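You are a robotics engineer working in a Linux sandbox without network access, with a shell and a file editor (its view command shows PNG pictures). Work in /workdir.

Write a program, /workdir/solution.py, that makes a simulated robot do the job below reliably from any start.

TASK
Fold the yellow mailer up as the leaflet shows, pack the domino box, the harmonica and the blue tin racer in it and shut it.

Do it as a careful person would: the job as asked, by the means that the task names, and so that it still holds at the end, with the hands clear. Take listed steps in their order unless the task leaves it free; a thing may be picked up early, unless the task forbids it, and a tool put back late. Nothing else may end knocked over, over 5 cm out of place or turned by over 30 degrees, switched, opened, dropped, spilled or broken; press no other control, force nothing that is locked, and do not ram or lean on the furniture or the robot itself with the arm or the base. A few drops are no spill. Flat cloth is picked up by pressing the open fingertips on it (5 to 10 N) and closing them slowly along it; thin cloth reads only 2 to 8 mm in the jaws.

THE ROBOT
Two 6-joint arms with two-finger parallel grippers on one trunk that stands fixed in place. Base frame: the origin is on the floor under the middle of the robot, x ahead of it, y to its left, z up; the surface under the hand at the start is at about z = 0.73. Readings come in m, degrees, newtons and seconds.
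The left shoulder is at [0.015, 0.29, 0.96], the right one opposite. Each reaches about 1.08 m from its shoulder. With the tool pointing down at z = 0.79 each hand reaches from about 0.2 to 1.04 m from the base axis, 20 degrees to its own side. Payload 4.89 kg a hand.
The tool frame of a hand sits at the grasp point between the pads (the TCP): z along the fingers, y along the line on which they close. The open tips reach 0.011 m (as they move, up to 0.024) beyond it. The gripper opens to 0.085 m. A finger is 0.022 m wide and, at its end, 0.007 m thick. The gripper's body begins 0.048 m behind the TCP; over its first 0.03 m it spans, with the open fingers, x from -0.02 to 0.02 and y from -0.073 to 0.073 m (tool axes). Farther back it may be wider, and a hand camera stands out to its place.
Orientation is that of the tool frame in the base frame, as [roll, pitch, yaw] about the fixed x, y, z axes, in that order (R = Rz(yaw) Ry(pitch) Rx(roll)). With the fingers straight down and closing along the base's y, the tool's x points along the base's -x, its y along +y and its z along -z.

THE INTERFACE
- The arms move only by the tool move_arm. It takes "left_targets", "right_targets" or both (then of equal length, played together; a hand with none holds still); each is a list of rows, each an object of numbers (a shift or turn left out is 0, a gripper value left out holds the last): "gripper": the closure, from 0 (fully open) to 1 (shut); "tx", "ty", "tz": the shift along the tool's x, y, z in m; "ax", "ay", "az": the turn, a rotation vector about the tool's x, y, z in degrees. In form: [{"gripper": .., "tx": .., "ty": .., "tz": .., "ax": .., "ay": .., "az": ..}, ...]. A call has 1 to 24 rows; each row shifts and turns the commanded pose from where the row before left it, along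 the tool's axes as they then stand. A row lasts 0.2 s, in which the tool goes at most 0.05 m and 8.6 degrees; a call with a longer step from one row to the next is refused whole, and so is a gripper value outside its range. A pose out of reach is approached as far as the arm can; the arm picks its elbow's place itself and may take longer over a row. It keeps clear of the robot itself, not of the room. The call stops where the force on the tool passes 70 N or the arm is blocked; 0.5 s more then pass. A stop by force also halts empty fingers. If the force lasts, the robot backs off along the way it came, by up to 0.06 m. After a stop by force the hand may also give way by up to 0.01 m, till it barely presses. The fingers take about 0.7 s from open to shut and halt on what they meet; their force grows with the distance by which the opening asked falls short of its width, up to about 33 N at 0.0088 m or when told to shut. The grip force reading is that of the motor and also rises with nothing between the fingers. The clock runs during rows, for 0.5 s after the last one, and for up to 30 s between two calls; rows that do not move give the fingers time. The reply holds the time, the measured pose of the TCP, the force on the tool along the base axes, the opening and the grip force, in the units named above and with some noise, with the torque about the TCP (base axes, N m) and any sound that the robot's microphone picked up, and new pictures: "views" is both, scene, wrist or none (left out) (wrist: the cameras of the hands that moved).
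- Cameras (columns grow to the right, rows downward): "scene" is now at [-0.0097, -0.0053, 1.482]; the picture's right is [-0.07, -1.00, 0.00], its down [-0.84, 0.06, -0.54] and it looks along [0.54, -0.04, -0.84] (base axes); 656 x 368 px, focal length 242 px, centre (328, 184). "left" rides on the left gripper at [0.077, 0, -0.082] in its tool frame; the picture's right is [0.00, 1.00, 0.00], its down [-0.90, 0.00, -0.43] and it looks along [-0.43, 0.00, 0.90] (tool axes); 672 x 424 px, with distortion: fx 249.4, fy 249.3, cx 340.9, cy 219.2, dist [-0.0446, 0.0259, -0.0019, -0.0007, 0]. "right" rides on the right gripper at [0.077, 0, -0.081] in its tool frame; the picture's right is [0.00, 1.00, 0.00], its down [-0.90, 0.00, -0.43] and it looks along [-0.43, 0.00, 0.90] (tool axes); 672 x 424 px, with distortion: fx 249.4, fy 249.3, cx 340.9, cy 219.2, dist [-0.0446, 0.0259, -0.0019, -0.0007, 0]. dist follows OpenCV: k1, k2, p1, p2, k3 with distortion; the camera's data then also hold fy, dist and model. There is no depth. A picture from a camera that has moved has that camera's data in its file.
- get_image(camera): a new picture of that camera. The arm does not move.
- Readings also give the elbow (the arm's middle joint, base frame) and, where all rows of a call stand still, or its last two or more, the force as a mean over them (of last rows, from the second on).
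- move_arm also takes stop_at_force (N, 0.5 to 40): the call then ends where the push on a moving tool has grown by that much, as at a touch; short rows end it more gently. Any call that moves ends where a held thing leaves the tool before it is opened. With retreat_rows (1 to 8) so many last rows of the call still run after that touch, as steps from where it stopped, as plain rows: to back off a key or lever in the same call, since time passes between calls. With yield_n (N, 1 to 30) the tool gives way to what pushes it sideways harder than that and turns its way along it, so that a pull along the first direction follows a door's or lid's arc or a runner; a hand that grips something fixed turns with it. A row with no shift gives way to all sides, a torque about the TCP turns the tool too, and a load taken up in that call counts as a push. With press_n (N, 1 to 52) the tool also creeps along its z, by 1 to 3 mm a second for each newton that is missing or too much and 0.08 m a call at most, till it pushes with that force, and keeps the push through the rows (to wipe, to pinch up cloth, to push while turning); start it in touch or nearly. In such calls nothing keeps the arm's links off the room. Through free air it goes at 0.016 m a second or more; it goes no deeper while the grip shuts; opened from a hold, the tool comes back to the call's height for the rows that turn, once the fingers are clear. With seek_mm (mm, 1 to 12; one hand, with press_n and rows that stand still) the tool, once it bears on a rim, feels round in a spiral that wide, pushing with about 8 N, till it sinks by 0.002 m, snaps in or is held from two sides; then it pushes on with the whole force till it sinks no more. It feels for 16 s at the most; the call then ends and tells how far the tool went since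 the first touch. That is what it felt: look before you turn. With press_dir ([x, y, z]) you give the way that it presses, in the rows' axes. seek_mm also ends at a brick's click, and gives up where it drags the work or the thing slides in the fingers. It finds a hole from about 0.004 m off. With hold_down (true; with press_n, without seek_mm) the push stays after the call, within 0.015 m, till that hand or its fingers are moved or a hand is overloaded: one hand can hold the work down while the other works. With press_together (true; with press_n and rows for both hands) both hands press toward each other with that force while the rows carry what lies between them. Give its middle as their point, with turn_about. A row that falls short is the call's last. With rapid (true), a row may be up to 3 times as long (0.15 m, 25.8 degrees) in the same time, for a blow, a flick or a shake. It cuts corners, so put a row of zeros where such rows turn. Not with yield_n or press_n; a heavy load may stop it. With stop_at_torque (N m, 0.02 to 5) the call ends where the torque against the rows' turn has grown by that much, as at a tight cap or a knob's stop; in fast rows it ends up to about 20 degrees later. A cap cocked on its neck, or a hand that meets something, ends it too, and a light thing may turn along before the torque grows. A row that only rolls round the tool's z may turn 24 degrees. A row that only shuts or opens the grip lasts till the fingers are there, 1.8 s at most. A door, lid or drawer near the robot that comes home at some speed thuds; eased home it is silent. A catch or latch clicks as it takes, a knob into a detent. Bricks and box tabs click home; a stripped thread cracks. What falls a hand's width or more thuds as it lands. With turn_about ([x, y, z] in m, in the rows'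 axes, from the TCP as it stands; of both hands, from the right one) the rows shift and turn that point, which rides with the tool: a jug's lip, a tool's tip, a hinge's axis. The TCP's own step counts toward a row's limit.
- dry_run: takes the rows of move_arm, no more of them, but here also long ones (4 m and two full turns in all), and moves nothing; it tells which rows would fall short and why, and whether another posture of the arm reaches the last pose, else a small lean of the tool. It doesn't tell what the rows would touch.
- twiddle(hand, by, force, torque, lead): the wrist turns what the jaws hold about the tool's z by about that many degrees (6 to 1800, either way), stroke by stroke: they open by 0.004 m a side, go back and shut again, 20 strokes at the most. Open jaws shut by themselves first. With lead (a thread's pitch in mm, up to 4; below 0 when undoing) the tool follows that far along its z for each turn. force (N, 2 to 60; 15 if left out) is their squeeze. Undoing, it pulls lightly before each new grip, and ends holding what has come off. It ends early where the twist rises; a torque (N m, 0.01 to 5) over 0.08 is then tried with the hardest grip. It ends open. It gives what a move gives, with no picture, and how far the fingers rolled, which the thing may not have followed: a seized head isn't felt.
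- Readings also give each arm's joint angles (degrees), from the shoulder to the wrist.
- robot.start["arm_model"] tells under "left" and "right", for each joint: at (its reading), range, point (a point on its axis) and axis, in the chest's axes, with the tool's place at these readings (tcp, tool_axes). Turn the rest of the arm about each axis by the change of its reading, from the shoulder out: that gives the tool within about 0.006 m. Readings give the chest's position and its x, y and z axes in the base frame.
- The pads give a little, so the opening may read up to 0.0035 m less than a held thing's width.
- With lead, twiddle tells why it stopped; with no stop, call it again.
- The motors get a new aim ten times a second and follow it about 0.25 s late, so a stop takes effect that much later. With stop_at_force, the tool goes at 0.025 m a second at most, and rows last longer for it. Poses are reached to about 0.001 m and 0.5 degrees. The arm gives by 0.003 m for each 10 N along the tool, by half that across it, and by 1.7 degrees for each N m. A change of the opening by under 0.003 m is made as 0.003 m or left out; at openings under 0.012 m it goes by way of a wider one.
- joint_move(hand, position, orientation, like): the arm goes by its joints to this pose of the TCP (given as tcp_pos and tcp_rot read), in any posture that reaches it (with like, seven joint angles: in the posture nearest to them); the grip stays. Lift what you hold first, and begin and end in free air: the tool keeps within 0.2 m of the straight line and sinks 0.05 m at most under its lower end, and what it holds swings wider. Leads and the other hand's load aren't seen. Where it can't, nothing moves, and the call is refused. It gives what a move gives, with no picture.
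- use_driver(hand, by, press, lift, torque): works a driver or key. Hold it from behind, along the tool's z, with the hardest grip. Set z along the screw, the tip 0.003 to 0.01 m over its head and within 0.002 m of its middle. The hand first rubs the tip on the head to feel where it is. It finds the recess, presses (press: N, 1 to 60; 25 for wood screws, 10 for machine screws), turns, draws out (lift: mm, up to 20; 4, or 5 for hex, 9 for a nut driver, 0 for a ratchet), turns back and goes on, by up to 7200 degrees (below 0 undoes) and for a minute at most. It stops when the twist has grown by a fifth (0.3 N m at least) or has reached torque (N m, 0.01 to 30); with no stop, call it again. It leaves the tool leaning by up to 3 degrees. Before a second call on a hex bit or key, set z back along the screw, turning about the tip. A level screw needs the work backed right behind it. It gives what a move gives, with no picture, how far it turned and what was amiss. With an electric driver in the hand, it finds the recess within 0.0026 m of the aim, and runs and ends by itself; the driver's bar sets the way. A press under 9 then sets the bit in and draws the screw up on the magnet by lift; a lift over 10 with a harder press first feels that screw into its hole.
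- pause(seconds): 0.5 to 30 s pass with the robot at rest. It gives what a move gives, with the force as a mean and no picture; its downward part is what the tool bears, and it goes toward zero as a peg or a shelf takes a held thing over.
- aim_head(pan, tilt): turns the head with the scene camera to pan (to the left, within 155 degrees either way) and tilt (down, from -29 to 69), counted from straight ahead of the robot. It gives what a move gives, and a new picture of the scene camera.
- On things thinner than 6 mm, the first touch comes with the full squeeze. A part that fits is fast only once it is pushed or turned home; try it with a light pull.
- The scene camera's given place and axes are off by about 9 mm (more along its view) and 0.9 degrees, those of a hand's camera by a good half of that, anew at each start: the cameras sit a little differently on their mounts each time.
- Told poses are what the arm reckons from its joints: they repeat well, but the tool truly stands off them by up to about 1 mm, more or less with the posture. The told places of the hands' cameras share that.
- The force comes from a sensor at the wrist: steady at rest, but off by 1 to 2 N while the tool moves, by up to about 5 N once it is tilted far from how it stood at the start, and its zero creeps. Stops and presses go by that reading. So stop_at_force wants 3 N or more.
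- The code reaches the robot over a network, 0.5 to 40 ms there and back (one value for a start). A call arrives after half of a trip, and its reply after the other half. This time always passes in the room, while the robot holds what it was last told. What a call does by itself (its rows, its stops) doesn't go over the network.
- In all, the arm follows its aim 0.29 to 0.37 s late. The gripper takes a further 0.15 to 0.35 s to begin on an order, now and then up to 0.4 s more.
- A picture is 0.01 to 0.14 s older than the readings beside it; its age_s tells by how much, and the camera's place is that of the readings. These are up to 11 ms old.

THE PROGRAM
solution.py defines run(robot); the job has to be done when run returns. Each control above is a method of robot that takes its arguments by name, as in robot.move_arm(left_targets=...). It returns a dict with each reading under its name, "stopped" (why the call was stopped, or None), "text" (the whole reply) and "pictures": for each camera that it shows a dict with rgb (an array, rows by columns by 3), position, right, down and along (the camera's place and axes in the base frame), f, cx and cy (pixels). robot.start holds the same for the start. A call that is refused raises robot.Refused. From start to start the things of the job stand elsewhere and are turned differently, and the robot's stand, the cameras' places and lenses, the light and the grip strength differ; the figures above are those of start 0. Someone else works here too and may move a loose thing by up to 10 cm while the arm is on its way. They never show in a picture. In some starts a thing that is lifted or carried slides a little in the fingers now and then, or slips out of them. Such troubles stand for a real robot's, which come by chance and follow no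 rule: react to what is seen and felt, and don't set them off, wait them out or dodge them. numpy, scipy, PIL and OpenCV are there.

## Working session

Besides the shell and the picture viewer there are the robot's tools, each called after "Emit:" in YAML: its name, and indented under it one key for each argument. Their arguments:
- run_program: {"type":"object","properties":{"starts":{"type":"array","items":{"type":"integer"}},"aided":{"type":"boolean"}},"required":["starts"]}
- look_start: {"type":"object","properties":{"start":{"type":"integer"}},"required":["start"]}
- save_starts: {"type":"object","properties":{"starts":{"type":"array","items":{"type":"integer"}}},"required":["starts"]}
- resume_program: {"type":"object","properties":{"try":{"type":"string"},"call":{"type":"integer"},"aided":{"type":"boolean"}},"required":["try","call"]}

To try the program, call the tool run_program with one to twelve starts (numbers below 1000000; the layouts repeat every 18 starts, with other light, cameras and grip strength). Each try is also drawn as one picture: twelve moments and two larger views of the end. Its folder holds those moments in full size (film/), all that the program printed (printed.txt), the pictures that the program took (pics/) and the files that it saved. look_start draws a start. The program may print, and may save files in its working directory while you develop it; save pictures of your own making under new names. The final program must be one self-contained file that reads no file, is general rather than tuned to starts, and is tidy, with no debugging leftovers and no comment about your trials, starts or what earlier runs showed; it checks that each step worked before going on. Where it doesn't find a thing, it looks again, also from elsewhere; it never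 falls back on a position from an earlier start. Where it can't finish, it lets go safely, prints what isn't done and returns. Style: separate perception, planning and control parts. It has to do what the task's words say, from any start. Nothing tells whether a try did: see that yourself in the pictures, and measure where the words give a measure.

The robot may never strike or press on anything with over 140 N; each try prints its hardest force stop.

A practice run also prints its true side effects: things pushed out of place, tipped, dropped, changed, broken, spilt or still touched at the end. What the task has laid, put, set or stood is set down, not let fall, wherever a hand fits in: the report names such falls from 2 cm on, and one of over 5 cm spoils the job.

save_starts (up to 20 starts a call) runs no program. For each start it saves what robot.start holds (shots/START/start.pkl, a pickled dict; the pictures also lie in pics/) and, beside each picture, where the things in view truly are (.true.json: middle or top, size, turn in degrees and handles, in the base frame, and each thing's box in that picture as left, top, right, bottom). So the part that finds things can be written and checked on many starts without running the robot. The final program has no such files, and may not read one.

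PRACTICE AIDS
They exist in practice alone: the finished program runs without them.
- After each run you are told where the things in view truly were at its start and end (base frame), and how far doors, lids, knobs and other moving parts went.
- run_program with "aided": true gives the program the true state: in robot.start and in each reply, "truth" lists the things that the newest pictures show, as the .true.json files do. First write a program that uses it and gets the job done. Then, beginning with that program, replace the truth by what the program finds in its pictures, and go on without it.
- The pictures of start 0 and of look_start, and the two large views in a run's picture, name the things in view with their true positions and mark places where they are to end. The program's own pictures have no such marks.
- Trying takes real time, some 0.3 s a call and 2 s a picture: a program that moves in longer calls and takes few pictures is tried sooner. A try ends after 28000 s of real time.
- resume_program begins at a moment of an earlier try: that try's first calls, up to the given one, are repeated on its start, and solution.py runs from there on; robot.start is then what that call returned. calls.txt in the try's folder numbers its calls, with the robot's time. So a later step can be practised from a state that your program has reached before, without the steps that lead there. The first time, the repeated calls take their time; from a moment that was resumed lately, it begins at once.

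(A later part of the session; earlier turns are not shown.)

Emit:
run_program:
  starts: [34,20,22,35,31,28]
  aided: true

```text
start 34: the program ran to its end; ended at 106 s after 73 calls; force stops 0; side effects: none; picture: runs/055_start34/film.png
truly, at the start (base frame, m): yellow mailer middle [0.69, 0.215, 0.731], turned -130.0 degrees; domino box middle [0.478, -0.085, 0.748], turned -144.0 degrees; yellow mailer inside top [0.694, 0.212, 0.733], turned -130.0 degrees; harmonica middle [0.572, -0.226, 0.748], turned -143.0 degrees; blue tin racer middle [0.528, -0.16, 0.748], turned -153.0 degrees; yellow mailer front wall middle [0.618, 0.275, 0.731], turned to 0.0 degrees (shut 90.0, open 0.0); posting board middle [0.516, -0.143, 0.734], turned -147.0 degrees; yellow mailer right front ear middle [0.538, 0.176, 0.731], turned to -0.0 degrees (shut 90.0, open 0.0); yellow mailer right outer wall middle [0.604, 0.11, 0.731], turned to 0.0 degrees (shut 90.0, open 0.0); yellow mailer left front ear middle [0.701, 0.372, 0.731], turned to -0.0 degrees (shut 90.0, open 0.0); yellow mailer right wall top middle [0.581, 0.083, 0.731], turned to 0.0 degrees (shut 90.0, open 0.0); yellow mailer right inner wall middle [0.558, 0.056, 0.731], turned to 0.0 degrees (shut 90.0, open 0.0); yellow mailer back wall middle [0.763, 0.155, 0.731], turned to -0.0 degrees (shut 90.0, open 0.0); yellow mailer left outer wall middle [0.777, 0.32, 0.731], turned to 0.0 degrees (shut 90.0, open 0.0); yellow mailer right back ear middle [0.68, 0.058, 0.731], turned to 0.0 degrees (shut 90.0, open 0.0); yellow mailer left wall top middle [0.8, 0.347, 0.731], turned to 0.0 degrees (shut 90.0, open 0.0)
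truly, at the end (base frame, m): yellow mailer middle [0.69, 0.215, 0.732], turned -130.0 degrees; domino box middle [0.478, -0.085, 0.748], turned -144.0 degrees; yellow mailer inside top [0.693, 0.213, 0.733], turned -130.0 degrees; harmonica middle [0.572, -0.226, 0.748], turned -143.0 degrees; blue tin racer middle [0.528, -0.16, 0.748], turned -153.0 degrees; yellow mailer right wall top middle [0.58, 0.083, 0.732], turned to -0.0 degrees (shut 90.0, open 0.0); yellow mailer right inner wall middle [0.558, 0.056, 0.732], turned to -0.0 degrees (shut 90.0, open 0.0); yellow mailer left wall top middle [0.8, 0.347, 0.732], turned to -0.0 degrees (shut 90.0, open 0.0); yellow mailer left inner wall middle [0.822, 0.375, 0.732], turned to -0.0 degrees (shut 90.0, open 0.0); yellow mailer right outer wall middle [0.603, 0.11, 0.732], turned to 0.0 degrees (shut 90.0, open 0.0); yellow mailer left outer wall middle [0.777, 0.32, 0.732], turned to 0.1 degrees (shut 90.0, open 0.0); yellow mailer right front ear middle [0.553, 0.169, 0.763], turned to -33.4 degrees (shut 90.0, open 0.0); yellow mailer left front ear middle [0.71, 0.358, 0.763], turned to -33.4 degrees (shut 90.0, open 0.0); yellow mailer right back ear middle [0.68, 0.058, 0.732], turned to 0.0 degrees (shut 90.0, open 0.0); yellow mailer left back ear middle [0.843, 0.254, 0.732], turned to 0.1 degrees (shut 90.0, open 0.0); yellow mailer left lid wing middle [0.908, 0.185, 0.732], turned to -0.0 degrees (shut 90.0, open 0.0)
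truly, parts that move: yellow mailer front wall turns from 90 (shut) to 0 (open) degrees: 0 at the start, 0 to 158.8 on the way, 90.8 at the end; yellow mailer right front ear turns from 90 (shut) to 0 (open) degrees: -0 at the start, -69.5 to -0 on the way, -33.4 at the end; yellow mailer right outer wall turns from 90 (shut) to 0 (open) degrees: 0 at the start, 0 to 0 on the way, 0 at the end; yellow mailer left front ear turns from 90 (shut) to 0 (open) degrees: -0 at the start, -69.5 to -0 on the way, -33.4 at the end; yellow mailer right wall top turns from 90 (shut) to 0 (open) degrees: 0 at the start, 0 to 0 on the way, -0 at the end; yellow mailer right inner wall turns from 90 (shut) to 0 (open) degrees: 0 at the start, 0 to 0 on the way, -0 at the end; yellow mailer back wall turns from 90 (shut) to 0 (open) degrees: -0 at the start, -0 to 0.1 on the way, 0 at the end; yellow mailer left outer wall turns from 90 (shut) to 0 (open) degrees: 0 at the start, 0 to 0.1 on the way, 0.1 at the end
lifting the lid: there is no place within reach to work on the mailer
lifting the lid: there is no place within reach to work on the mailer
lifting the lid: there is no place within reach to work on the mailer
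lifting the lid: there is no place within reach to work on the mailer
lifting the lid: there is no place within reach to work on the mailer
lifting the lid: there is no place within reach to work on the mailer
Not done: lifting the lid, the back wall, the right ears, the left ears, the left side wall, the right side wall, packing the harmonica, packing the racer, packing the domino box, checking the contents, the right wing, the left wing, the tuck flap, shutting the lid

start 20: the program ran to its end; ended at 838 s after 427 calls; force stops 0; side effects: none; picture: runs/055_start20/film.png
truly, at the start (base frame, m): yellow mailer middle [0.412, 0.201, 0.731], turned -100.0 degrees; domino box middle [0.67, -0.196, 0.748], turned 62.0 degrees; yellow mailer inside top [0.416, 0.2, 0.733], turned -100.0 degrees; harmonica middle [0.525, -0.107, 0.748], turned 63.0 degrees; blue tin racer middle [0.593, -0.149, 0.748], turned 53.0 degrees; mailer leaflet middle [0.899, 0.174, 0.863], turned -87.0 degrees; yellow mailer left lid wing middle [0.617, 0.281, 0.731], turned to 0.0 degrees (shut 90.0, open 0.0); yellow mailer tuck flap middle [0.682, 0.151, 0.731], turned to -0.0 degrees (shut 90.0, open 0.0); yellow mailer lid middle [0.595, 0.167, 0.731], turned to -0.0 degrees (shut 90.0, open 0.0); posting board middle [0.61, -0.159, 0.734], turned 59.0 degrees; yellow mailer left back ear middle [0.526, 0.309, 0.731], turned to 0.0 degrees (shut 90.0, open 0.0); yellow mailer back wall middle [0.504, 0.184, 0.731], turned to -0.0 degrees (shut 90.0, open 0.0); yellow mailer right lid wing middle [0.575, 0.052, 0.731], turned to 0.0 degrees (shut 90.0, open 0.0); yellow mailer left outer wall middle [0.436, 0.334, 0.731], turned to 0.0 degrees (shut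 90.0, open 0.0); yellow mailer left wall top middle [0.443, 0.37, 0.731], turned to 0.0 degrees (shut 90.0, open 0.0); yellow mailer left inner wall middle [0.449, 0.404, 0.731], turned to 0.0 degrees (shut 90.0, open 0.0)
truly, at the end (base frame, m): yellow mailer left wall top middle [0.419, 0.343, 0.797], turned to 90.3 degrees (shut 90.0, open 0.0); yellow mailer right wall top middle [0.434, 0.144, 0.797], turned to 89.2 degrees (shut 90.0, open 0.0); yellow mailer left lid wing middle [0.42, 0.336, 0.771], turned to 89.1 degrees (shut 90.0, open 0.0); yellow mailer left outer wall middle [0.419, 0.347, 0.764], turned to 89.6 degrees (shut 90.0, open 0.0); yellow mailer right lid wing middle [0.434, 0.151, 0.771], turned to 89.1 degrees (shut 90.0, open 0.0); yellow mailer right outer wall middle [0.434, 0.14, 0.764], turned to 89.6 degrees (shut 90.0, open 0.0); yellow mailer left inner wall middle [0.419, 0.34, 0.764], turned to 89.1 degrees (shut 90.0, open 0.0); yellow mailer right inner wall middle [0.434, 0.147, 0.765], turned to 90.1 degrees (shut 90.0, open 0.0); yellow mailer right front ear middle [0.4, 0.141, 0.763], turned to 89.5 degrees (shut 90.0, open 0.0); yellow mailer lid middle [0.427, 0.244, 0.795], turned to 90.6 degrees (shut 90.0, open 0.0); yellow mailer back wall middle [0.487, 0.248, 0.764], turned to 90.9 degrees (shut 90.0, open 0.0); yellow mailer tuck flap middle [0.368, 0.239, 0.764], turned to 89.0 degrees (shut 90.0, open 0.0); yellow mailer front wall middle [0.365, 0.239, 0.764], turned to 89.4 degrees (shut 90.0, open 0.0); posting board middle [0.61, -0.159, 0.734], turned 59.0 degrees; mailer leaflet middle [0.899, 0.174, 0.863], turned -87.0 degrees
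truly, parts that move: yellow mailer left lid wing turns from 90 (shut) to 0 (open) degrees: 0 at the start, 0 to 146.8 on the way, 89.1 at the end; yellow mailer tuck flap turns from 90 (shut) to 0 (open) degrees: -0 at the start, -31.5 to 105.2 on the way, 89 at the end; yellow mailer lid turns from 90 (shut) to 0 (open) degrees: -0 at the start, -81.4 to 90.6 on the way, 90.6 at the end; yellow mailer left back ear turns from 90 (shut) to 0 (open) degrees: 0 at the start, -72.4 to 153 on the way, 89.6 at the end; yellow mailer back wall turns from 90 (shut) to 0 (open) degrees: -0 at the start, -0.1 to 159.3 on the way, 90.9 at the end; yellow mailer right lid wing turns from 90 (shut) to 0 (open) degrees: 0 at the start, -3.4 to 146.7 on the way, 89.1 at the end; yellow mailer left outer wall turns from 90 (shut) to 0 (open) degrees: 0 at the start, 0 to 91 on the way, 89.6 at the end; yellow mailer left wall top turns from 90 (shut) to 0 (open) degrees: 0 at the start, -3.1 to 92.4 on the way, 90.3 at the end
The mailer is folded, packed and shut.

start 22: the program ran to its end; ended at 818 s after 433 calls; force stops 0; side effects: none; picture: runs/055_start22/film.png
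truly, at the start (base frame, m): yellow mailer middle [0.517, 0.148, 0.731], turned -83.0 degrees; domino box middle [0.713, -0.161, 0.748], turned 125.0 degrees; yellow mailer inside top [0.521, 0.149, 0.733], turned -83.0 degrees; harmonica middle [0.568, -0.25, 0.748], turned 126.0 degrees; blue tin racer middle [0.636, -0.208, 0.748], turned 116.0 degrees; yellow mailer left back ear middle [0.594, 0.286, 0.731], turned to 0.0 degrees (shut 90.0, open 0.0); yellow mailer back wall middle [0.61, 0.159, 0.731], turned to -0.0 degrees (shut 90.0, open 0.0); yellow mailer left lid wing middle [0.689, 0.286, 0.731], turned to 0.0 degrees (shut 90.0, open 0.0); yellow mailer lid middle [0.702, 0.17, 0.731], turned to -0.0 degrees (shut 90.0, open 0.0); posting board middle [0.653, -0.198, 0.734], turned 122.0 degrees; yellow mailer left outer wall middle [0.501, 0.283, 0.731], turned to 0.0 degrees (shut 90.0, open 0.0); yellow mailer left wall top middle [0.496, 0.319, 0.731], turned to 0.0 degrees (shut 90.0, open 0.0); yellow mailer left inner wall middle [0.492, 0.354, 0.731], turned to 0.0 degrees (shut 90.0, open 0.0); yellow mailer tuck flap middle [0.79, 0.181, 0.731], turned to -0.0 degrees (shut 90.0, open 0.0); yellow mailer right back ear middle [0.624, 0.032, 0.731], turned to 0.0 degrees (shut 90.0, open 0.0); yellow mailer right lid wing middle [0.716, 0.055, 0.731], turned to 0.0 degrees (shut 90.0, open 0.0)
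truly, at the end (base frame, m): yellow mailer left wall top middle [0.503, 0.255, 0.797], turned to 89.8 degrees (shut 90.0, open 0.0); yellow mailer right wall top middle [0.488, 0.055, 0.797], turned to 89.7 degrees (shut 90.0, open 0.0); yellow mailer left lid wing middle [0.503, 0.247, 0.771], turned to 89.1 degrees (shut 90.0, open 0.0); yellow mailer left outer wall middle [0.503, 0.258, 0.764], turned to 89.6 degrees (shut 90.0, open 0.0); yellow mailer right lid wing middle [0.489, 0.063, 0.771], turned to 89.1 degrees (shut 90.0, open 0.0); yellow mailer left inner wall middle [0.503, 0.251, 0.765], turned to 89.6 degrees (shut 90.0, open 0.0); yellow mailer right outer wall middle [0.488, 0.051, 0.764], turned to 89.6 degrees (shut 90.0, open 0.0); yellow mailer right inner wall middle [0.489, 0.059, 0.765], turned to 89.7 degrees (shut 90.0, open 0.0); yellow mailer lid middle [0.496, 0.155, 0.795], turned to 90.0 degrees (shut 90.0, open 0.0); yellow mailer back wall middle [0.556, 0.15, 0.764], turned to 91.1 degrees (shut 90.0, open 0.0); yellow mailer tuck flap middle [0.437, 0.159, 0.765], turned to 89.6 degrees (shut 90.0, open 0.0); yellow mailer front wall middle [0.434, 0.159, 0.764], turned to 89.2 degrees (shut 90.0, open 0.0); posting board middle [0.653, -0.198, 0.734], turned 122.0 degrees; mailer leaflet middle [0.934, 0.048, 0.863], turned -89.0 degrees
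truly, parts that move: yellow mailer left back ear turns from 90 (shut) to 0 (open) degrees: 0 at the start, -73.4 to 151.7 on the way, 89.6 at the end; yellow mailer back wall turns from 90 (shut) to 0 (open) degrees: -0 at the start, -0.1 to 159.6 on the way, 91.1 at the end; yellow mailer left lid wing turns from 90 (shut) to 0 (open) degrees: 0 at the start, 0 to 147.1 on the way, 89.1 at the end; yellow mailer lid turns from 90 (shut) to 0 (open) degrees: -0 at the start, -82.6 to 90 on the way, 90 at the end; yellow mailer left outer wall turns from 90 (shut) to 0 (open) degrees: 0 at the start, 0 to 90.4 on the way, 89.6 at the end; yellow mailer left wall top turns from 90 (shut) to 0 (open) degrees: 0 at the start, -3.5 to 91.9 on the way, 89.8 at the end; yellow mailer left inner wall turns from 90 (shut) to 0 (open) degrees: 0 at the start, 0 to 130.5 on the way, 89.6 at the end; yellow mailer tuck flap turns from 90 (shut) to 0 (open) degrees: -0 at the start, -32.7 to 106.1 on the way, 89.6 at the end
packing the racer: the fingers shut on nothing
The mailer is folded, packed and shut.

start 35: the program ran to its end; ended at 799 s after 418 calls; force stops 0; side effects: none; picture: runs/055_start35/film.png
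truly, at the start (base frame, m): yellow mailer middle [0.417, 0.101, 0.731], turned -89.0 degrees; domino box middle [0.452, -0.212, 0.748], turned -88.0 degrees; yellow mailer inside top [0.421, 0.101, 0.733], turned -89.0 degrees; harmonica middle [0.622, -0.214, 0.748], turned -87.0 degrees; blue tin racer middle [0.542, -0.213, 0.748], turned -97.0 degrees; yellow mailer left lid wing middle [0.602, 0.22, 0.731], turned to 0.0 degrees (shut 90.0, open 0.0); yellow mailer left back ear middle [0.507, 0.23, 0.731], turned to 0.0 degrees (shut 90.0, open 0.0); yellow mailer lid middle [0.603, 0.104, 0.731], turned to -0.0 degrees (shut 90.0, open 0.0); yellow mailer tuck flap middle [0.692, 0.105, 0.731], turned to -0.0 degrees (shut 90.0, open 0.0); posting board middle [0.522, -0.213, 0.734], turned -91.0 degrees; yellow mailer back wall middle [0.511, 0.102, 0.731], turned to -0.0 degrees (shut 90.0, open 0.0); yellow mailer left outer wall middle [0.415, 0.237, 0.731], turned to 0.0 degrees (shut 90.0, open 0.0); yellow mailer left wall top middle [0.414, 0.273, 0.731], turned to 0.0 degrees (shut 90.0, open 0.0); yellow mailer left inner wall middle [0.414, 0.308, 0.731], turned to 0.0 degrees (shut 90.0, open 0.0); yellow mailer right lid wing middle [0.606, -0.012, 0.731], turned to 0.0 degrees (shut 90.0, open 0.0); mailer leaflet middle [0.829, -0.02, 0.863], turned -95.0 degrees
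truly, at the end (base frame, m): yellow mailer left wall top middle [0.402, 0.3, 0.796], turned to 90.7 degrees (shut 90.0, open 0.0); yellow mailer right wall top middle [0.392, 0.1, 0.797], turned to 90.3 degrees (shut 90.0, open 0.0); yellow mailer left lid wing middle [0.401, 0.293, 0.771], turned to 89.0 degrees (shut 90.0, open 0.0); yellow mailer right lid wing middle [0.392, 0.108, 0.771], turned to 89.1 degrees (shut 90.0, open 0.0); yellow mailer left outer wall middle [0.402, 0.304, 0.764], turned to 89.6 degrees (shut 90.0, open 0.0); yellow mailer right outer wall middle [0.392, 0.097, 0.764], turned to 89.6 degrees (shut 90.0, open 0.0); yellow mailer left inner wall middle [0.402, 0.297, 0.764], turned to 88.7 degrees (shut 90.0, open 0.0); yellow mailer right inner wall middle [0.392, 0.104, 0.764], turned to 89.1 degrees (shut 90.0, open 0.0); yellow mailer right front ear middle [0.358, 0.102, 0.763], turned to 89.5 degrees (shut 90.0, open 0.0); yellow mailer lid middle [0.397, 0.2, 0.796], turned to 90.0 degrees (shut 90.0, open 0.0); yellow mailer back wall middle [0.458, 0.197, 0.764], turned to 91.0 degrees (shut 90.0, open 0.0); yellow mailer tuck flap middle [0.338, 0.203, 0.765], turned to 89.7 degrees (shut 90.0, open 0.0); yellow mailer front wall middle [0.335, 0.203, 0.764], turned to 89.4 degrees (shut 90.0, open 0.0); posting board middle [0.522, -0.213, 0.734], turned -91.0 degrees; buggy body middle [0.55, 0.711, 0.746], turned -90.0 degrees; mailer leaflet middle [0.829, -0.02, 0.863], turned -95.0 degrees
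truly, parts that move: yellow mailer left lid wing turns from 90 (shut) to 0 (open) degrees: 0 at the start, -0.2 to 147.4 on the way, 89 at the end; yellow mailer left back ear turns from 90 (shut) to 0 (open) degrees: 0 at the start, -68.8 to 154.1 on the way, 89.6 at the end; yellow mailer lid turns from 90 (shut) to 0 (open) degrees: -0 at the start, -81.8 to 90 on the way, 90 at the end; yellow mailer tuck flap turns from 90 (shut) to 0 (open) degrees: -0 at the start, -32 to 108.4 on the way, 89.7 at the end; yellow mailer back wall turns from 90 (shut) to 0 (open) degrees: -0 at the start, -0.1 to 158.1 on the way, 91 at the end; yellow mailer left outer wall turns from 90 (shut) to 0 (open) degrees: 0 at the start, -0.2 to 90.4 on the way, 89.6 at the end; yellow mailer left wall top turns from 90 (shut) to 0 (open) degrees: 0 at the start, -3.2 to 92.9 on the way, 90.7 at the end; yellow mailer left inner wall turns from 90 (shut) to 0 (open) degrees: 0 at the start, 0 to 126.7 on the way, 88.7 at the end
The mailer is folded, packed and shut.

start 31: the program ran to its end; ended at 905 s after 493 calls; force stops 1, the hardest at 70 N; side effects: none; picture: runs/055_start31/film.png
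truly, at the start (base frame, m): yellow mailer middle [0.406, 0.19, 0.731], turned -68.0 degrees; domino box middle [0.477, -0.202, 0.748], turned -64.0 degrees; yellow mailer inside top [0.41, 0.192, 0.733], turned -68.0 degrees; harmonica middle [0.634, -0.137, 0.748], turned -63.0 degrees; blue tin racer middle [0.56, -0.168, 0.748], turned -73.0 degrees; yellow mailer lid middle [0.579, 0.26, 0.731], turned to -0.0 degrees (shut 90.0, open 0.0); yellow mailer back wall middle [0.493, 0.225, 0.731], turned to -0.0 degrees (shut 90.0, open 0.0); yellow mailer left lid wing middle [0.536, 0.368, 0.731], turned to 0.0 degrees (shut 90.0, open 0.0); yellow mailer tuck flap middle [0.661, 0.293, 0.731], turned to -0.0 degrees (shut 90.0, open 0.0); yellow mailer left back ear middle [0.444, 0.343, 0.731], turned to 0.0 degrees (shut 90.0, open 0.0); yellow mailer right lid wing middle [0.623, 0.152, 0.731], turned to 0.0 degrees (shut 90.0, open 0.0); yellow mailer right back ear middle [0.539, 0.107, 0.731], turned to 0.0 degrees (shut 90.0, open 0.0); posting board middle [0.542, -0.175, 0.734], turned -67.0 degrees; yellow mailer left outer wall middle [0.355, 0.316, 0.731], turned to 0.0 degrees (shut 90.0, open 0.0); yellow mailer left wall top middle [0.342, 0.35, 0.731], turned to 0.0 degrees (shut 90.0, open 0.0); yellow mailer right outer wall middle [0.457, 0.064, 0.731], turned to 0.0 degrees (shut 90.0, open 0.0)
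truly, at the end (base frame, m): yellow mailer right wall top middle [0.424, 0.105, 0.797], turned to 89.7 degrees (shut 90.0, open 0.0); yellow mailer left wall top middle [0.421, 0.305, 0.797], turned to 89.1 degrees (shut 90.0, open 0.0); yellow mailer right lid wing middle [0.423, 0.112, 0.772], turned to 89.0 degrees (shut 90.0, open 0.0); yellow mailer left lid wing middle [0.421, 0.297, 0.772], turned to 89.0 degrees (shut 90.0, open 0.0); yellow mailer right outer wall middle [0.424, 0.101, 0.764], turned to 89.6 degrees (shut 90.0, open 0.0); yellow mailer left outer wall middle [0.421, 0.308, 0.764], turned to 89.6 degrees (shut 90.0, open 0.0); yellow mailer right inner wall middle [0.423, 0.108, 0.765], turned to 89.6 degrees (shut 90.0, open 0.0); yellow mailer left inner wall middle [0.421, 0.301, 0.765], turned to 90.2 degrees (shut 90.0, open 0.0); yellow mailer lid middle [0.423, 0.205, 0.796], turned to 89.6 degrees (shut 90.0, open 0.0); yellow mailer back wall middle [0.483, 0.206, 0.764], turned to 90.8 degrees (shut 90.0, open 0.0); yellow mailer tuck flap middle [0.364, 0.204, 0.766], turned to 90.0 degrees (shut 90.0, open 0.0); yellow mailer front wall middle [0.361, 0.204, 0.764], turned to 89.5 degrees (shut 90.0, open 0.0); posting board middle [0.542, -0.175, 0.734], turned -67.0 degrees; mailer leaflet middle [0.9, 0.06, 0.863], turned -104.0 degrees
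truly, parts that move: yellow mailer lid turns from 90 (shut) to 0 (open) degrees: -0 at the start, -82.1 to 89.6 on the way, 89.6 at the end; yellow mailer back wall turns from 90 (shut) to 0 (open) degrees: -0 at the start, -0.1 to 158.4 on the way, 90.8 at the end; yellow mailer left lid wing turns from 90 (shut) to 0 (open) degrees: 0 at the start, 0 to 148.1 on the way, 89 at the end; yellow mailer tuck flap turns from 90 (shut) to 0 (open) degrees: -0 at the start, -31.7 to 107.2 on the way, 90 at the end; yellow mailer left back ear turns from 90 (shut) to 0 (open) degrees: 0 at the start, -69.5 to 153.9 on the way, 89.6 at the end; yellow mailer right lid wing turns from 90 (shut) to 0 (open) degrees: 0 at the start, -3.5 to 146.9 on the way, 89 at the end; yellow mailer right back ear turns from 90 (shut) to 0 (open) degrees: 0 at the start, -69.5 to 155.1 on the way, 89.6 at the end; yellow mailer left outer wall turns from 90 (shut) to 0 (open) degrees: 0 at the start, -0.4 to 90.4 on the way, 89.6 at the end
lifting the lid: there is no card between the fingers
the right wing: the right hand was stopped: stopped in row 1 (left hand): the force on the tool passed its limit at 70 N (the readings are from after the stop); the commanded pose is now the measured one
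The mailer is folded, packed and shut.

start 28: the program ran to its end; ended at 907 s after 495 calls; force stops 1, the hardest at 70 N; side effects: none; picture: runs/055_start28/film.png
truly, at the start (base frame, m): yellow mailer middle [0.393, 0.2, 0.731], turned -102.0 degrees; domino box middle [0.54, -0.156, 0.748], turned -90.0 degrees; yellow mailer inside top [0.397, 0.199, 0.733], turned -102.0 degrees; harmonica middle [0.709, -0.164, 0.748], turned -89.0 degrees; blue tin racer middle [0.63, -0.16, 0.748], turned -99.0 degrees; yellow mailer left lid wing middle [0.599, 0.276, 0.731], turned to 0.0 degrees (shut 90.0, open 0.0); yellow mailer lid middle [0.575, 0.162, 0.731], turned to -0.0 degrees (shut 90.0, open 0.0); yellow mailer left back ear middle [0.509, 0.306, 0.731], turned to 0.0 degrees (shut 90.0, open 0.0); yellow mailer back wall middle [0.485, 0.181, 0.731], turned to -0.0 degrees (shut 90.0, open 0.0); yellow mailer tuck flap middle [0.662, 0.144, 0.731], turned to -0.0 degrees (shut 90.0, open 0.0); yellow mailer left outer wall middle [0.42, 0.333, 0.731], turned to 0.0 degrees (shut 90.0, open 0.0); yellow mailer right lid wing middle [0.553, 0.048, 0.731], turned to 0.0 degrees (shut 90.0, open 0.0); yellow mailer left wall top middle [0.427, 0.368, 0.731], turned to 0.0 degrees (shut 90.0, open 0.0); yellow mailer right back ear middle [0.458, 0.056, 0.731], turned to 0.0 degrees (shut 90.0, open 0.0); yellow mailer left inner wall middle [0.435, 0.402, 0.731], turned to 0.0 degrees (shut 90.0, open 0.0); posting board middle [0.61, -0.159, 0.734], turned -93.0 degrees
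truly, at the end (base frame, m): yellow mailer left wall top middle [0.467, 0.303, 0.797], turned to 90.2 degrees (shut 90.0, open 0.0); yellow mailer right wall top middle [0.456, 0.103, 0.797], turned to 88.9 degrees (shut 90.0, open 0.0); yellow mailer left lid wing middle [0.467, 0.295, 0.771], turned to 89.1 degrees (shut 90.0, open 0.0); yellow mailer right lid wing middle [0.456, 0.111, 0.771], turned to 89.1 degrees (shut 90.0, open 0.0); yellow mailer left outer wall middle [0.468, 0.306, 0.764], turned to 89.6 degrees (shut 90.0, open 0.0); yellow mailer right outer wall middle [0.455, 0.1, 0.764], turned to 89.6 degrees (shut 90.0, open 0.0); yellow mailer left inner wall middle [0.467, 0.299, 0.764], turned to 89.2 degrees (shut 90.0, open 0.0); yellow mailer right inner wall middle [0.456, 0.107, 0.765], turned to 90.5 degrees (shut 90.0, open 0.0); yellow mailer right front ear middle [0.421, 0.105, 0.763], turned to 89.5 degrees (shut 90.0, open 0.0); yellow mailer lid middle [0.462, 0.203, 0.795], turned to 90.4 degrees (shut 90.0, open 0.0); yellow mailer back wall middle [0.522, 0.2, 0.764], turned to 91.0 degrees (shut 90.0, open 0.0); yellow mailer tuck flap middle [0.403, 0.207, 0.765], turned to 89.3 degrees (shut 90.0, open 0.0); yellow mailer front wall middle [0.4, 0.207, 0.764], turned to 89.4 degrees (shut 90.0, open 0.0); posting board middle [0.61, -0.159, 0.734], turned -93.0 degrees
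truly, parts that move: yellow mailer left lid wing turns from 90 (shut) to 0 (open) degrees: 0 at the start, 0 to 147 on the way, 89.1 at the end; yellow mailer lid turns from 90 (shut) to 0 (open) degrees: -0 at the start, -82.4 to 90.4 on the way, 90.4 at the end; yellow mailer left back ear turns from 90 (shut) to 0 (open) degrees: 0 at the start, -72.1 to 154.6 on the way, 89.6 at the end; yellow mailer back wall turns from 90 (shut) to 0 (open) degrees: -0 at the start, -0.1 to 159.2 on the way, 91 at the end; yellow mailer tuck flap turns from 90 (shut) to 0 (open) degrees: -0 at the start, -31.7 to 108.4 on the way, 89.3 at the end; yellow mailer left outer wall turns from 90 (shut) to 0 (open) degrees: 0 at the start, 0 to 91.5 on the way, 89.6 at the end; yellow mailer right lid wing turns from 90 (shut) to 0 (open) degrees: 0 at the start, -4 to 147.3 on the way, 89.1 at the end; yellow mailer left wall top turns from 90 (shut) to 0 (open) degrees: 0 at the start, -2.7 to 92.2 on the way, 90.2 at the end
the front wall: the left hand was stopped: stopped in row 5 (left hand): the force on the tool passed its limit at 70 N (the readings are from after the stop); the commanded pose is now the measured one
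The mailer is folded, packed and shut.
```

```bash
cd /workdir; ls; wc -l src/*; ls runs | tail -12; cat mk.sh res.sh lg.sh
```

```text
__pycache__
last.sh
lg.sh
lib0.py
lib1.py
mk.sh
pics
res.sh
runs
shots
solution.py
src
src_v1
start0
tmp
   90 src/a_base.py
   77 src/b_model.py
  209 src/c_see.py
   93 src/c_things.py
  344 src/d_plan.py
  160 src/e_control.py
  316 src/f_moves.py
  373 src/g_job.py
   48 src/y_dev.old
   81 src/y_dev.py
    4 src/z_run.py
 1795 total
051_start27
051_start51
051_start52
052_start18
053_start52
054_start52
055_start20
055_start22
055_start28
055_start31
055_start34
055_start35
#!/bin/bash
# usage: mk.sh < run-function
cd /workdir; cat src/[a-y]_*.py - > solution.py; python3 -m py_compile solution.py
#!/bin/bash
# usage: res.sh RUN CALL FIRST LAST   (stdin: optional def f(j))
cd /workdir; H=$(python3 - <<P
import pickle,zlib
print(zlib.compress(open('runs/$1/state%03d.pkl'%int('$2'),'rb').read(),9).hex())
P
)
{ echo f=None; cat; echo; echo "run=dev($3,$4,($2,'$H'),f)"; } | ./mk.sh
#!/bin/bash
# usage: lg.sh RUN [regex of extra lines]
grep -E "^(==|FAILED|=- .*(see|err \[ *-?([3-9]|[0-9]{2})))|>> .*(limit|blocked|thud|crack)${2:+|$2}" /workdir/runs/$1/log.txt | cut -c1-${W:-170}
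```

```bash
cd /workdir; cat src/d_plan.py
```

```text
# ---------------------------------------------------------------- planning: poses of the hands
# Each is given for the right hand at work and the left one holding; Hand mirrors them for the other way round.

UPRIGHT = lean(0, 0, -90)
PARK = vec(185, 40, 185), UPRIGHT
OTHER_PARK = vec(-185, 40, 185), UPRIGHT
ASIDE = vec(-260, 10, 185), UPRIGHT


def retired(arm):
    """A pose of the base frame, out at an arm's own side."""
    return vec(470, -480 * arm, 980), lean(0, 0, 180)


def stand_out(R, direction):
    """How far the shut tip stands out from its middle in a direction."""
    return 11 * abs(R[:, 0] @ direction) + 7.5 * abs(R[:, 1] @ direction)


def shortening(opening):
    """How far the finger tips draw back from the shut tip as they open."""
    return 57.2 - np.sqrt(57.5 ** 2 - (opening / 2 - 5.5) ** 2)


def pressing(u, v, R, level=MAT + CARD):
    return vec(u, v, level + stand_out(R, W)), R


def backed(pose, distance):
    return pose[0] - pose[1][:, 2] * distance, *pose[1:]


def shifted(pose, shift):
    return pose[0] + shift, *pose[1:]


HOLD_BEHIND = pressing(30, 45, lean(35, 115, 160))
HOLD_LID = pressing(0, 175, lean(35, -120, -120))
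HOLD_SIDE = pressing(-158, -15, lean(40, 180, -90))
HOLD_UNDER_LID = pressing(-62, -33, lean(14, 180, -90))
HOLD_FLOOR = pressing(-25, -8, lean(22, 180, 180))
HOLD_RIM = vec(-106.5, -25, 65), lean(38, 180, 180)
TOW_FLAT = vec(0, 0, MAT + CARD - shortening(85)), UPRIGHT
TOW_WALL = vec(45, -61.5, 42), lean(0, 0, 0)

Flap = namedtuple('Flap', 'crease out length tool force top')
FRONT_FLAP = Flap(vec(30, -61.5, 0), -V, 65, UPRIGHT, 23, 80)
TUCK_FLAP = Flap(vec(0, 246, 0), V, 58, lean(20, 0, -90), 23, 84)
SIDE_FLAP = Flap(vec(172.5, 0, 0), U, 66.8, lean(0, 0, 0), 15, 88)


def prying(flap, angle=0.0, depth=0.0):
    """The side of the tip against the edge of a flap, which stands at an angle."""
    radius = flap.length - depth
    return (flap.crease + flap.out * (stand_out(flap.tool, flap.out) + radius * cosd(angle))
            + W * (MAT - 0.7 + stand_out(flap.tool, W) + radius * sind(angle)), flap.tool)


def prying_from_above(flap):
    return [shifted(prying(flap, depth=-6), W * height) for height in (90, 4)]


def behind_front(angle):
    """The tip against the outside of the front wall."""
    return vec(30, -72.5 - 55 * cosd(angle) - 1.25 * sind(angle), 1.25 + 55 * sind(angle) - 1.25 * cosd(angle)), UPRIGHT


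def swinging_lid(angle):
    """The tuck flap pinched, with the back wall and the lid in one line at an angle."""
    flap = np.clip(angle - 10, 90, 108)
    return (vec(0, 61.5 + 184.5 * cosd(angle) + 31.5 * cosd(flap), 1 + 184.5 * sind(angle) + 31.5 * sind(flap)),
            turn(U, flap - 90) @ lean(28, 0, 0))


CLEAR_OF_LID = vec(200, 60, 260), swinging_lid(80)[1]


def behind_back(angle):
    """The tip against the outside of the back wall, from under the lid."""
    R, face = lean(45, 62, 35), vec(0, sind(angle), -cosd(angle))
    return vec(-45, 61.5 + 52 * cosd(angle), 1.25 + 52 * sind(angle)) + face * (CARD / 2 + stand_out(R, face)), R


BESIDE_LID = vec(215, 150, 60), behind_back(0)[1]
UNDER_LID = vec(-20, 150, 45), behind_back(0)[1]


def behind_ear(end, angle, radius=43):
    """The tip against the outside of the ear at the front (end -1) or at the back (1)."""
    R = lean(48, 14 if end < 0 else 0, -90)
    along, face = vec(cosd(angle), -end * sind(angle), 0), vec(sind(angle), end * cosd(angle), 0)
    return vec(100, 64 * end, 13) + along * radius + face * (CARD / 2 + stand_out(R, face)), R


def beside_ear(end):
    return vec(195, 120 * end, 55), behind_ear(end, 0)[1]


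def before_ear(end):
    return vec(140, 120 * end, 13), behind_ear(end, 0)[1]


def over_wall(u, w, opening=62):
    """The jaws open along U, with the tip of the pad that is nearer to the box's middle at a point."""
    return vec(u + opening / 2, 0, w - shortening(opening)), UPRIGHT, opening


def along_inner(outer, inner):
    """A point near the edge of the inner wall, for the angles at which the outer and the inner wall stand."""
    return 103.2 + 72 * cosd(outer) + 50 * cosd(inner), 1 + 72 * sind(outer) + 50 * sind(inner)


def behind_inner(outer, inner):
    u, w = along_inner(outer, inner)
    return over_wall(u + 7.8 + 1.25 * sind(inner), w)


def behind_outer(angle, opening=85):
    """The open jaws, leaning outward, with one finger against the outer wall and the other over the inner one."""
    R = lean(45, 0, -90)
    pad = vec(103.2 + 55 * cosd(angle) + 1.25 * sind(angle), 0, 1 + 55 * sind(angle))
    return pad + vec(-1, 0, 1) * sind(45) * opening / 2 + R[:, 2] * shortening(opening), R, opening


ON_WALL = vec(100, -25, 17), lean(28, 90, -90)


def lid_axes(angle):
    """The directions along the lid and out of its inner face, for its angle from lying back flat."""
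    return vec(0, cosd(angle), sind(angle)), vec(0, -sind(angle), cosd(angle))


def on_wing(lid, angle):
    """The wing pinched at its outer edge."""
    along, inward = lid_axes(lid)
    out = U * cosd(angle) + inward * sind(angle)
    x, z = out * sind(28) - along * cosd(28), -out * cosd(28) - along * sind(28)
    return HINGE + U * 92 + along * 66 + out * 28, np.column_stack([x, np.cross(z, x), z])


def on_tuck(lid, angle):
    """The tuck flap pinched at its edge."""
    return HINGE + lid_axes(lid)[0] * LID + lid_axes(lid + angle)[0] * 31 + U * 20, lean(lid + angle - 90, -90, 0)


def on_lid(lid, back):
    """A point on the outside of the lid, some way back from the tuck flap's crease."""
    along, inward = lid_axes(lid)
    return HINGE + along * (LID - back) - inward * CARD / 2 + U * 20


def astride(rear, tilt, opening):
    """The jaws open along V, with the tip of the rear pad at a point."""
    R = lean(tilt, -90, 0)
    return rear - vec(0, cosd(tilt), sind(tilt)) * opening / 2 + R[:, 2] * shortening(opening), R, opening


def behind_lid(angle):
    """The open jaws astride the tuck flap, with one finger just behind the lid."""
    return astride(on_lid(angle - 7, 8), -40, 85)


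OVER_TUCK = vec(0, 16, 68)


def on_corner(lid, flap, down, opening=50):
    """One finger tip on the lid and the other on the tuck flap, some way down from its crease."""
    along, inward = lid_axes(lid + flap)
    front = HINGE + lid_axes(lid)[0] * LID + along * down - inward * CARD / 2 + U * 20
    gap = front - on_lid(lid, 0)
    ahead = gap @ lid_axes(lid)[0]
    rear = on_lid(lid, np.sqrt(opening ** 2 - gap @ gap + ahead ** 2) - ahead)
    _, across, up = rear - front
    return astride(rear, np.degrees(np.arctan2(up, across)), opening)


GATE = vec(225, -10, 115)
OVER_BOX = vec(0, 45, 150), UPRIGHT


def in_box(p):
    return (abs(p[..., :2]) < (100, 62)).all(-1)


def off_wall(p, direction, width):
    """The hand over a thing that lies in the box along a direction, leaning away from the nearer wall."""
    across = vec(-sind(direction), cosd(direction), 0)
    room = abs(across) @ (95, 60, 0) - abs(across @ p)
    tilt = np.clip(np.degrees(np.arctan((width / 2 + 40 - room) / 59)), 0, 25)
    return lean(tilt, bearing(-across * np.sign(across @ p)), direction)


def gripping(p, R, width):
    """The jaws round a thing that lies at a point."""
    return p + W * width / 2 * abs(R[2, 1]) - R[:, 2] * (6 - shortening(width)), R


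def stowing(thing):
    p = vec(thing.slot, 3, MAT + CARD)
    return gripping(p, off_wall(p, -90, thing.grip), thing.grip)


def is_stowed(thing, outline):
    """Whether a thing's corners are in its lane and clear of where the wings and the tuck flap come down."""
    u, v, _ = outline.T
    return u.min() > thing.lane[0] and u.max() < thing.lane[1] and v.min() > -56.5 and v.max() < 65


# ---------------------------------------------------------------- planning: where the mailer has to lie

SHOULDER, WRIST, UPPER_ARM, FOREARM = vec(60, 420, 960), 266, 425, 392

# A stage lists the sides from which it may be worked, its phases, the mailer's outline, further spots that have to be
# free, and spots that have to lie on the mat. A phase is the holding hand's pose and the working hand's extreme poses.
Stage = namedtuple('Stage', 'sides phases outline spots bases')
BOX = [(u, v) for u in (-106, 0, 106) for v in (-64, 0, 64)]
CROSS = [(u, v) for u in (-240, 240) for v in (-58, 0, 58)] + [(u, v) for u in (-160, 160) for v in (-110, 110)]
FLAT = CROSS + [(u, v) for u in (-148, 148) for v in (180, 220)] + [(u, 302) for u in (-80, 0, 80)]
BEHIND = [(-100, 200), (100, 200)]
STAGES = {
    'front': Stage((1, -1), [(HOLD_BEHIND, *prying_from_above(FRONT_FLAP), behind_front(157))], FLAT, [], []),
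    'swing': Stage((-1, 1), [(HOLD_LID, *prying_from_above(TUCK_FLAP)), (HOLD_SIDE, swinging_lid(138), CLEAR_OF_LID)],
                   FLAT, [(-20, 334), (20, 334)], [(0, 325), (-160, -15)]),
    'back': Stage((-1, 1), [(HOLD_UNDER_LID, UNDER_LID, behind_back(160), BESIDE_LID)],
                  CROSS, [(0, 290), (150, 280), (280, 260)], []),
    **{('ears', side): Stage((side,), [(HOLD_FLOOR, *map(beside_ear, (-1, 1)), *map(before_ear, (-1, 1)), behind_ear(-1, 155))],
                             CROSS, BEHIND + [(255, -110), (255, 0), (255, 125)], [])
       for side in (1, -1)},
    **{('wall', side): Stage((side,), [(HOLD_FLOOR, *prying_from_above(SIDE_FLAP), shifted(ON_WALL, -W * 20))],
                             CROSS, BEHIND + [(270, 0)], [])
       for side in (-1, 1)},
    'pack': Stage((1,), [(ASIDE, OVER_BOX, *[backed(stowing(thing), lift) for thing in THINGS for lift in (0, 110)])],
                  BOX, BEHIND, []),
    **{('wing', side): Stage((side,), [(HOLD_RIM, backed(on_wing(45, 28), 65), on_wing(50, 55), on_wing(55, 90), on_wing(65, 150))],
                             BOX, BEHIND, [])
       for side in (1, -1)},
    'lid': Stage((-1, 1), [(HOLD_RIM, backed(on_tuck(50, 28), 60), on_tuck(40, 104), shifted(behind_lid(47), OVER_TUCK)[:2],
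                            on_corner(158, 110, 34)[:2])], BOX, BEHIND, [])}


def off_line(offset, direction, length):
    """How far a point, given by its offset from a link's start, is from that link."""
    along = np.clip((offset * direction).sum(-1, keepdims=True), 0, length)
    return np.linalg.norm(offset - along * direction, axis=-1)


class Posture:
    """How the left (-1) or right (1) arm takes poses of the base frame.

    Its spare is about how many mm the hand is from stretching the arm, folding it up, or meeting a stop or the trunk.
    """

    def __init__(self, arm, points, tools):
        mirror = vec(1, -arm, 1)
        x, z = tools[..., 0] * mirror, tools[..., 2] * mirror
        wrist = points * mirror - WRIST * z - SHOULDER
        away = np.hypot(wrist[..., 0], wrist[..., 1])
        heading = np.arctan2(wrist[..., 1], wrist[..., 0]) + np.arcsin(np.minimum(133 / away, 1))
        axis = np.stack([np.sin(heading), -np.cos(heading), 0 * heading], -1)
        bend = np.linalg.norm(np.cross(axis, z), axis=-1)
        link = np.cross(axis, z) / bend[..., None]
        line = wrist - 133 * axis - 100 * link
        span = np.linalg.norm(line, axis=-1)
        rise = (np.arcsin(line[..., 2] / span)
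                + np.arccos(np.clip((UPPER_ARM ** 2 - FOREARM ** 2 + span ** 2) / (2 * UPPER_ARM * span), -1, 1)))
        upper = np.cross(W, axis) * np.cos(rise)[..., None] + W * np.sin(rise)[..., None]
        fold = off_line(126 * axis + 100 * link - 20 * z, (UPPER_ARM * upper - line) / FOREARM, FOREARM)
        roll = np.degrees(np.arccos(np.clip((x * link).sum(-1), -1, 1)))
        self.wrist, self.shoulder, self.upper = (SHOULDER + wrist) * mirror, (SHOULDER + 138 * axis) * mirror, upper * mirror
        self.spare = np.min([span - 178, 806 - span, away - 170, 300 * (bend - 0.3), 2 * (roll - 8), 5 * (fold - 135),
                             points[..., 0] - 202, self.wrist[..., 0] - 165], 0)

    def room(self, other):
        """The mm to spare between this arm's wrist and the other one's upper arm."""
        return off_line(self.wrist - other.shoulder, other.upper, UPPER_ARM) - 165


class Places:
    """The frames to which the mailer might be slid, nearest first."""

    def __init__(self, frame, room):
        shifts = np.arange(-240, 241, 12.0)
        moves = np.stack(np.meshgrid(shifts, shifts, np.arange(-50, 51, 5.0)), -1).reshape(-1, 3)
        self.frame, self.room = frame, room
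        self.moves = moves[np.argsort(self.cost(moves), kind='stable')]

    @staticmethod
    def cost(moves):
        return np.linalg.norm(moves * (1, 1, 2.5), axis=-1)

    def frames(self, moves):
        return (self.frame.to_base(moves * (1, 1, 0)),
                Rotation.from_rotvec(W * (self.frame.yaw + moves[:, 2:]), degrees=True).as_matrix())

    def least(self, distances, moves, points):
        origins, axes = self.frames(moves)
        return np.min([self.room.at(distances, origins + axes @ vec(u, v, 0)) for u, v in points], 0)

    def postures(self, moves, arm, side, poses):
        (origins, axes), mirror = self.frames(moves), vec(side, 1, 1)
        return [Posture(arm, origins + axes @ (p * mirror), axes @ (R * mirror[:, None])) for p, R in poses]

    def spare(self, moves, stage, side):
        """The mm that moves leave to spare for working a stage from a side."""
        spots, bases = ([(u * side, v) for u, v in points] for points in (stage.spots, stage.bases))
        spares = [self.least(self.room.space, moves, stage.outline + spots) - 8,
                  2 * self.least(self.room.support, moves, BOX + bases) - 8]
        for hold, *work in stage.phases:
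            workers = self.postures(moves, side, side, [*work, PARK])
            holders = self.postures(moves, -side, side, [hold, backed(hold, 110), OTHER_PARK])
            spares += [posture.spare for posture in workers + holders]
            spares += [np.minimum(one.room(other), other.room(one)) for one in workers for other in holders]
        return np.min(spares, 0)

    def spare_in_tow(self, moves, arm, grip):
        """The mm that an arm has to spare in making moves with a grip on the mailer."""
        other = Posture(-arm, *retired(-arm))
        return np.min([np.minimum(posture.spare, posture.room(other)) for part in (0, 1)
                       for posture in self.postures(moves * part, arm, arm, [grip, shifted(grip, W * 100)])], 0)

    def side_for(self, stage, margin):
        """The side from which a stage can be worked as the mailer lies, or None."""
        return next((side for side in stage.sides if self.spare(self.moves[:1], stage, side)[0] > margin), None)

    def best(self, stages, grip, least):
        """The shortest move that suits the first stage and as many of those after it as can be, and the arm to make it."""
        outline = stages[0].outline
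        clear = min(self.least(self.room.space, self.moves[:1], outline)[0], 6) - 1
        moves = self.moves[self.least(self.room.support, self.moves, BOX) > 4]
        for part in (0.25, 0.5, 0.75):
            moves = moves[self.least(self.room.space, moves * part, outline) > clear]
        moves = moves[np.max([self.spare_in_tow(moves, arm, grip) for arm in HANDS], 0) > 0]
        for margin in (least + 10, least + 4):
            choice, best = moves, None
            for stage in stages:
                choice = choice[np.max([self.spare(choice, stage, side) for side in stage.sides], 0) > margin]
                if not len(choice) or best is not None and self.cost(choice[0]) > self.cost(best) + 40:
                    break
                best = choice[0]
            if best is not None:
                return best, max(HANDS, key=lambda arm: self.spare_in_tow(best[None], arm, grip)[0])
        return None, None
```

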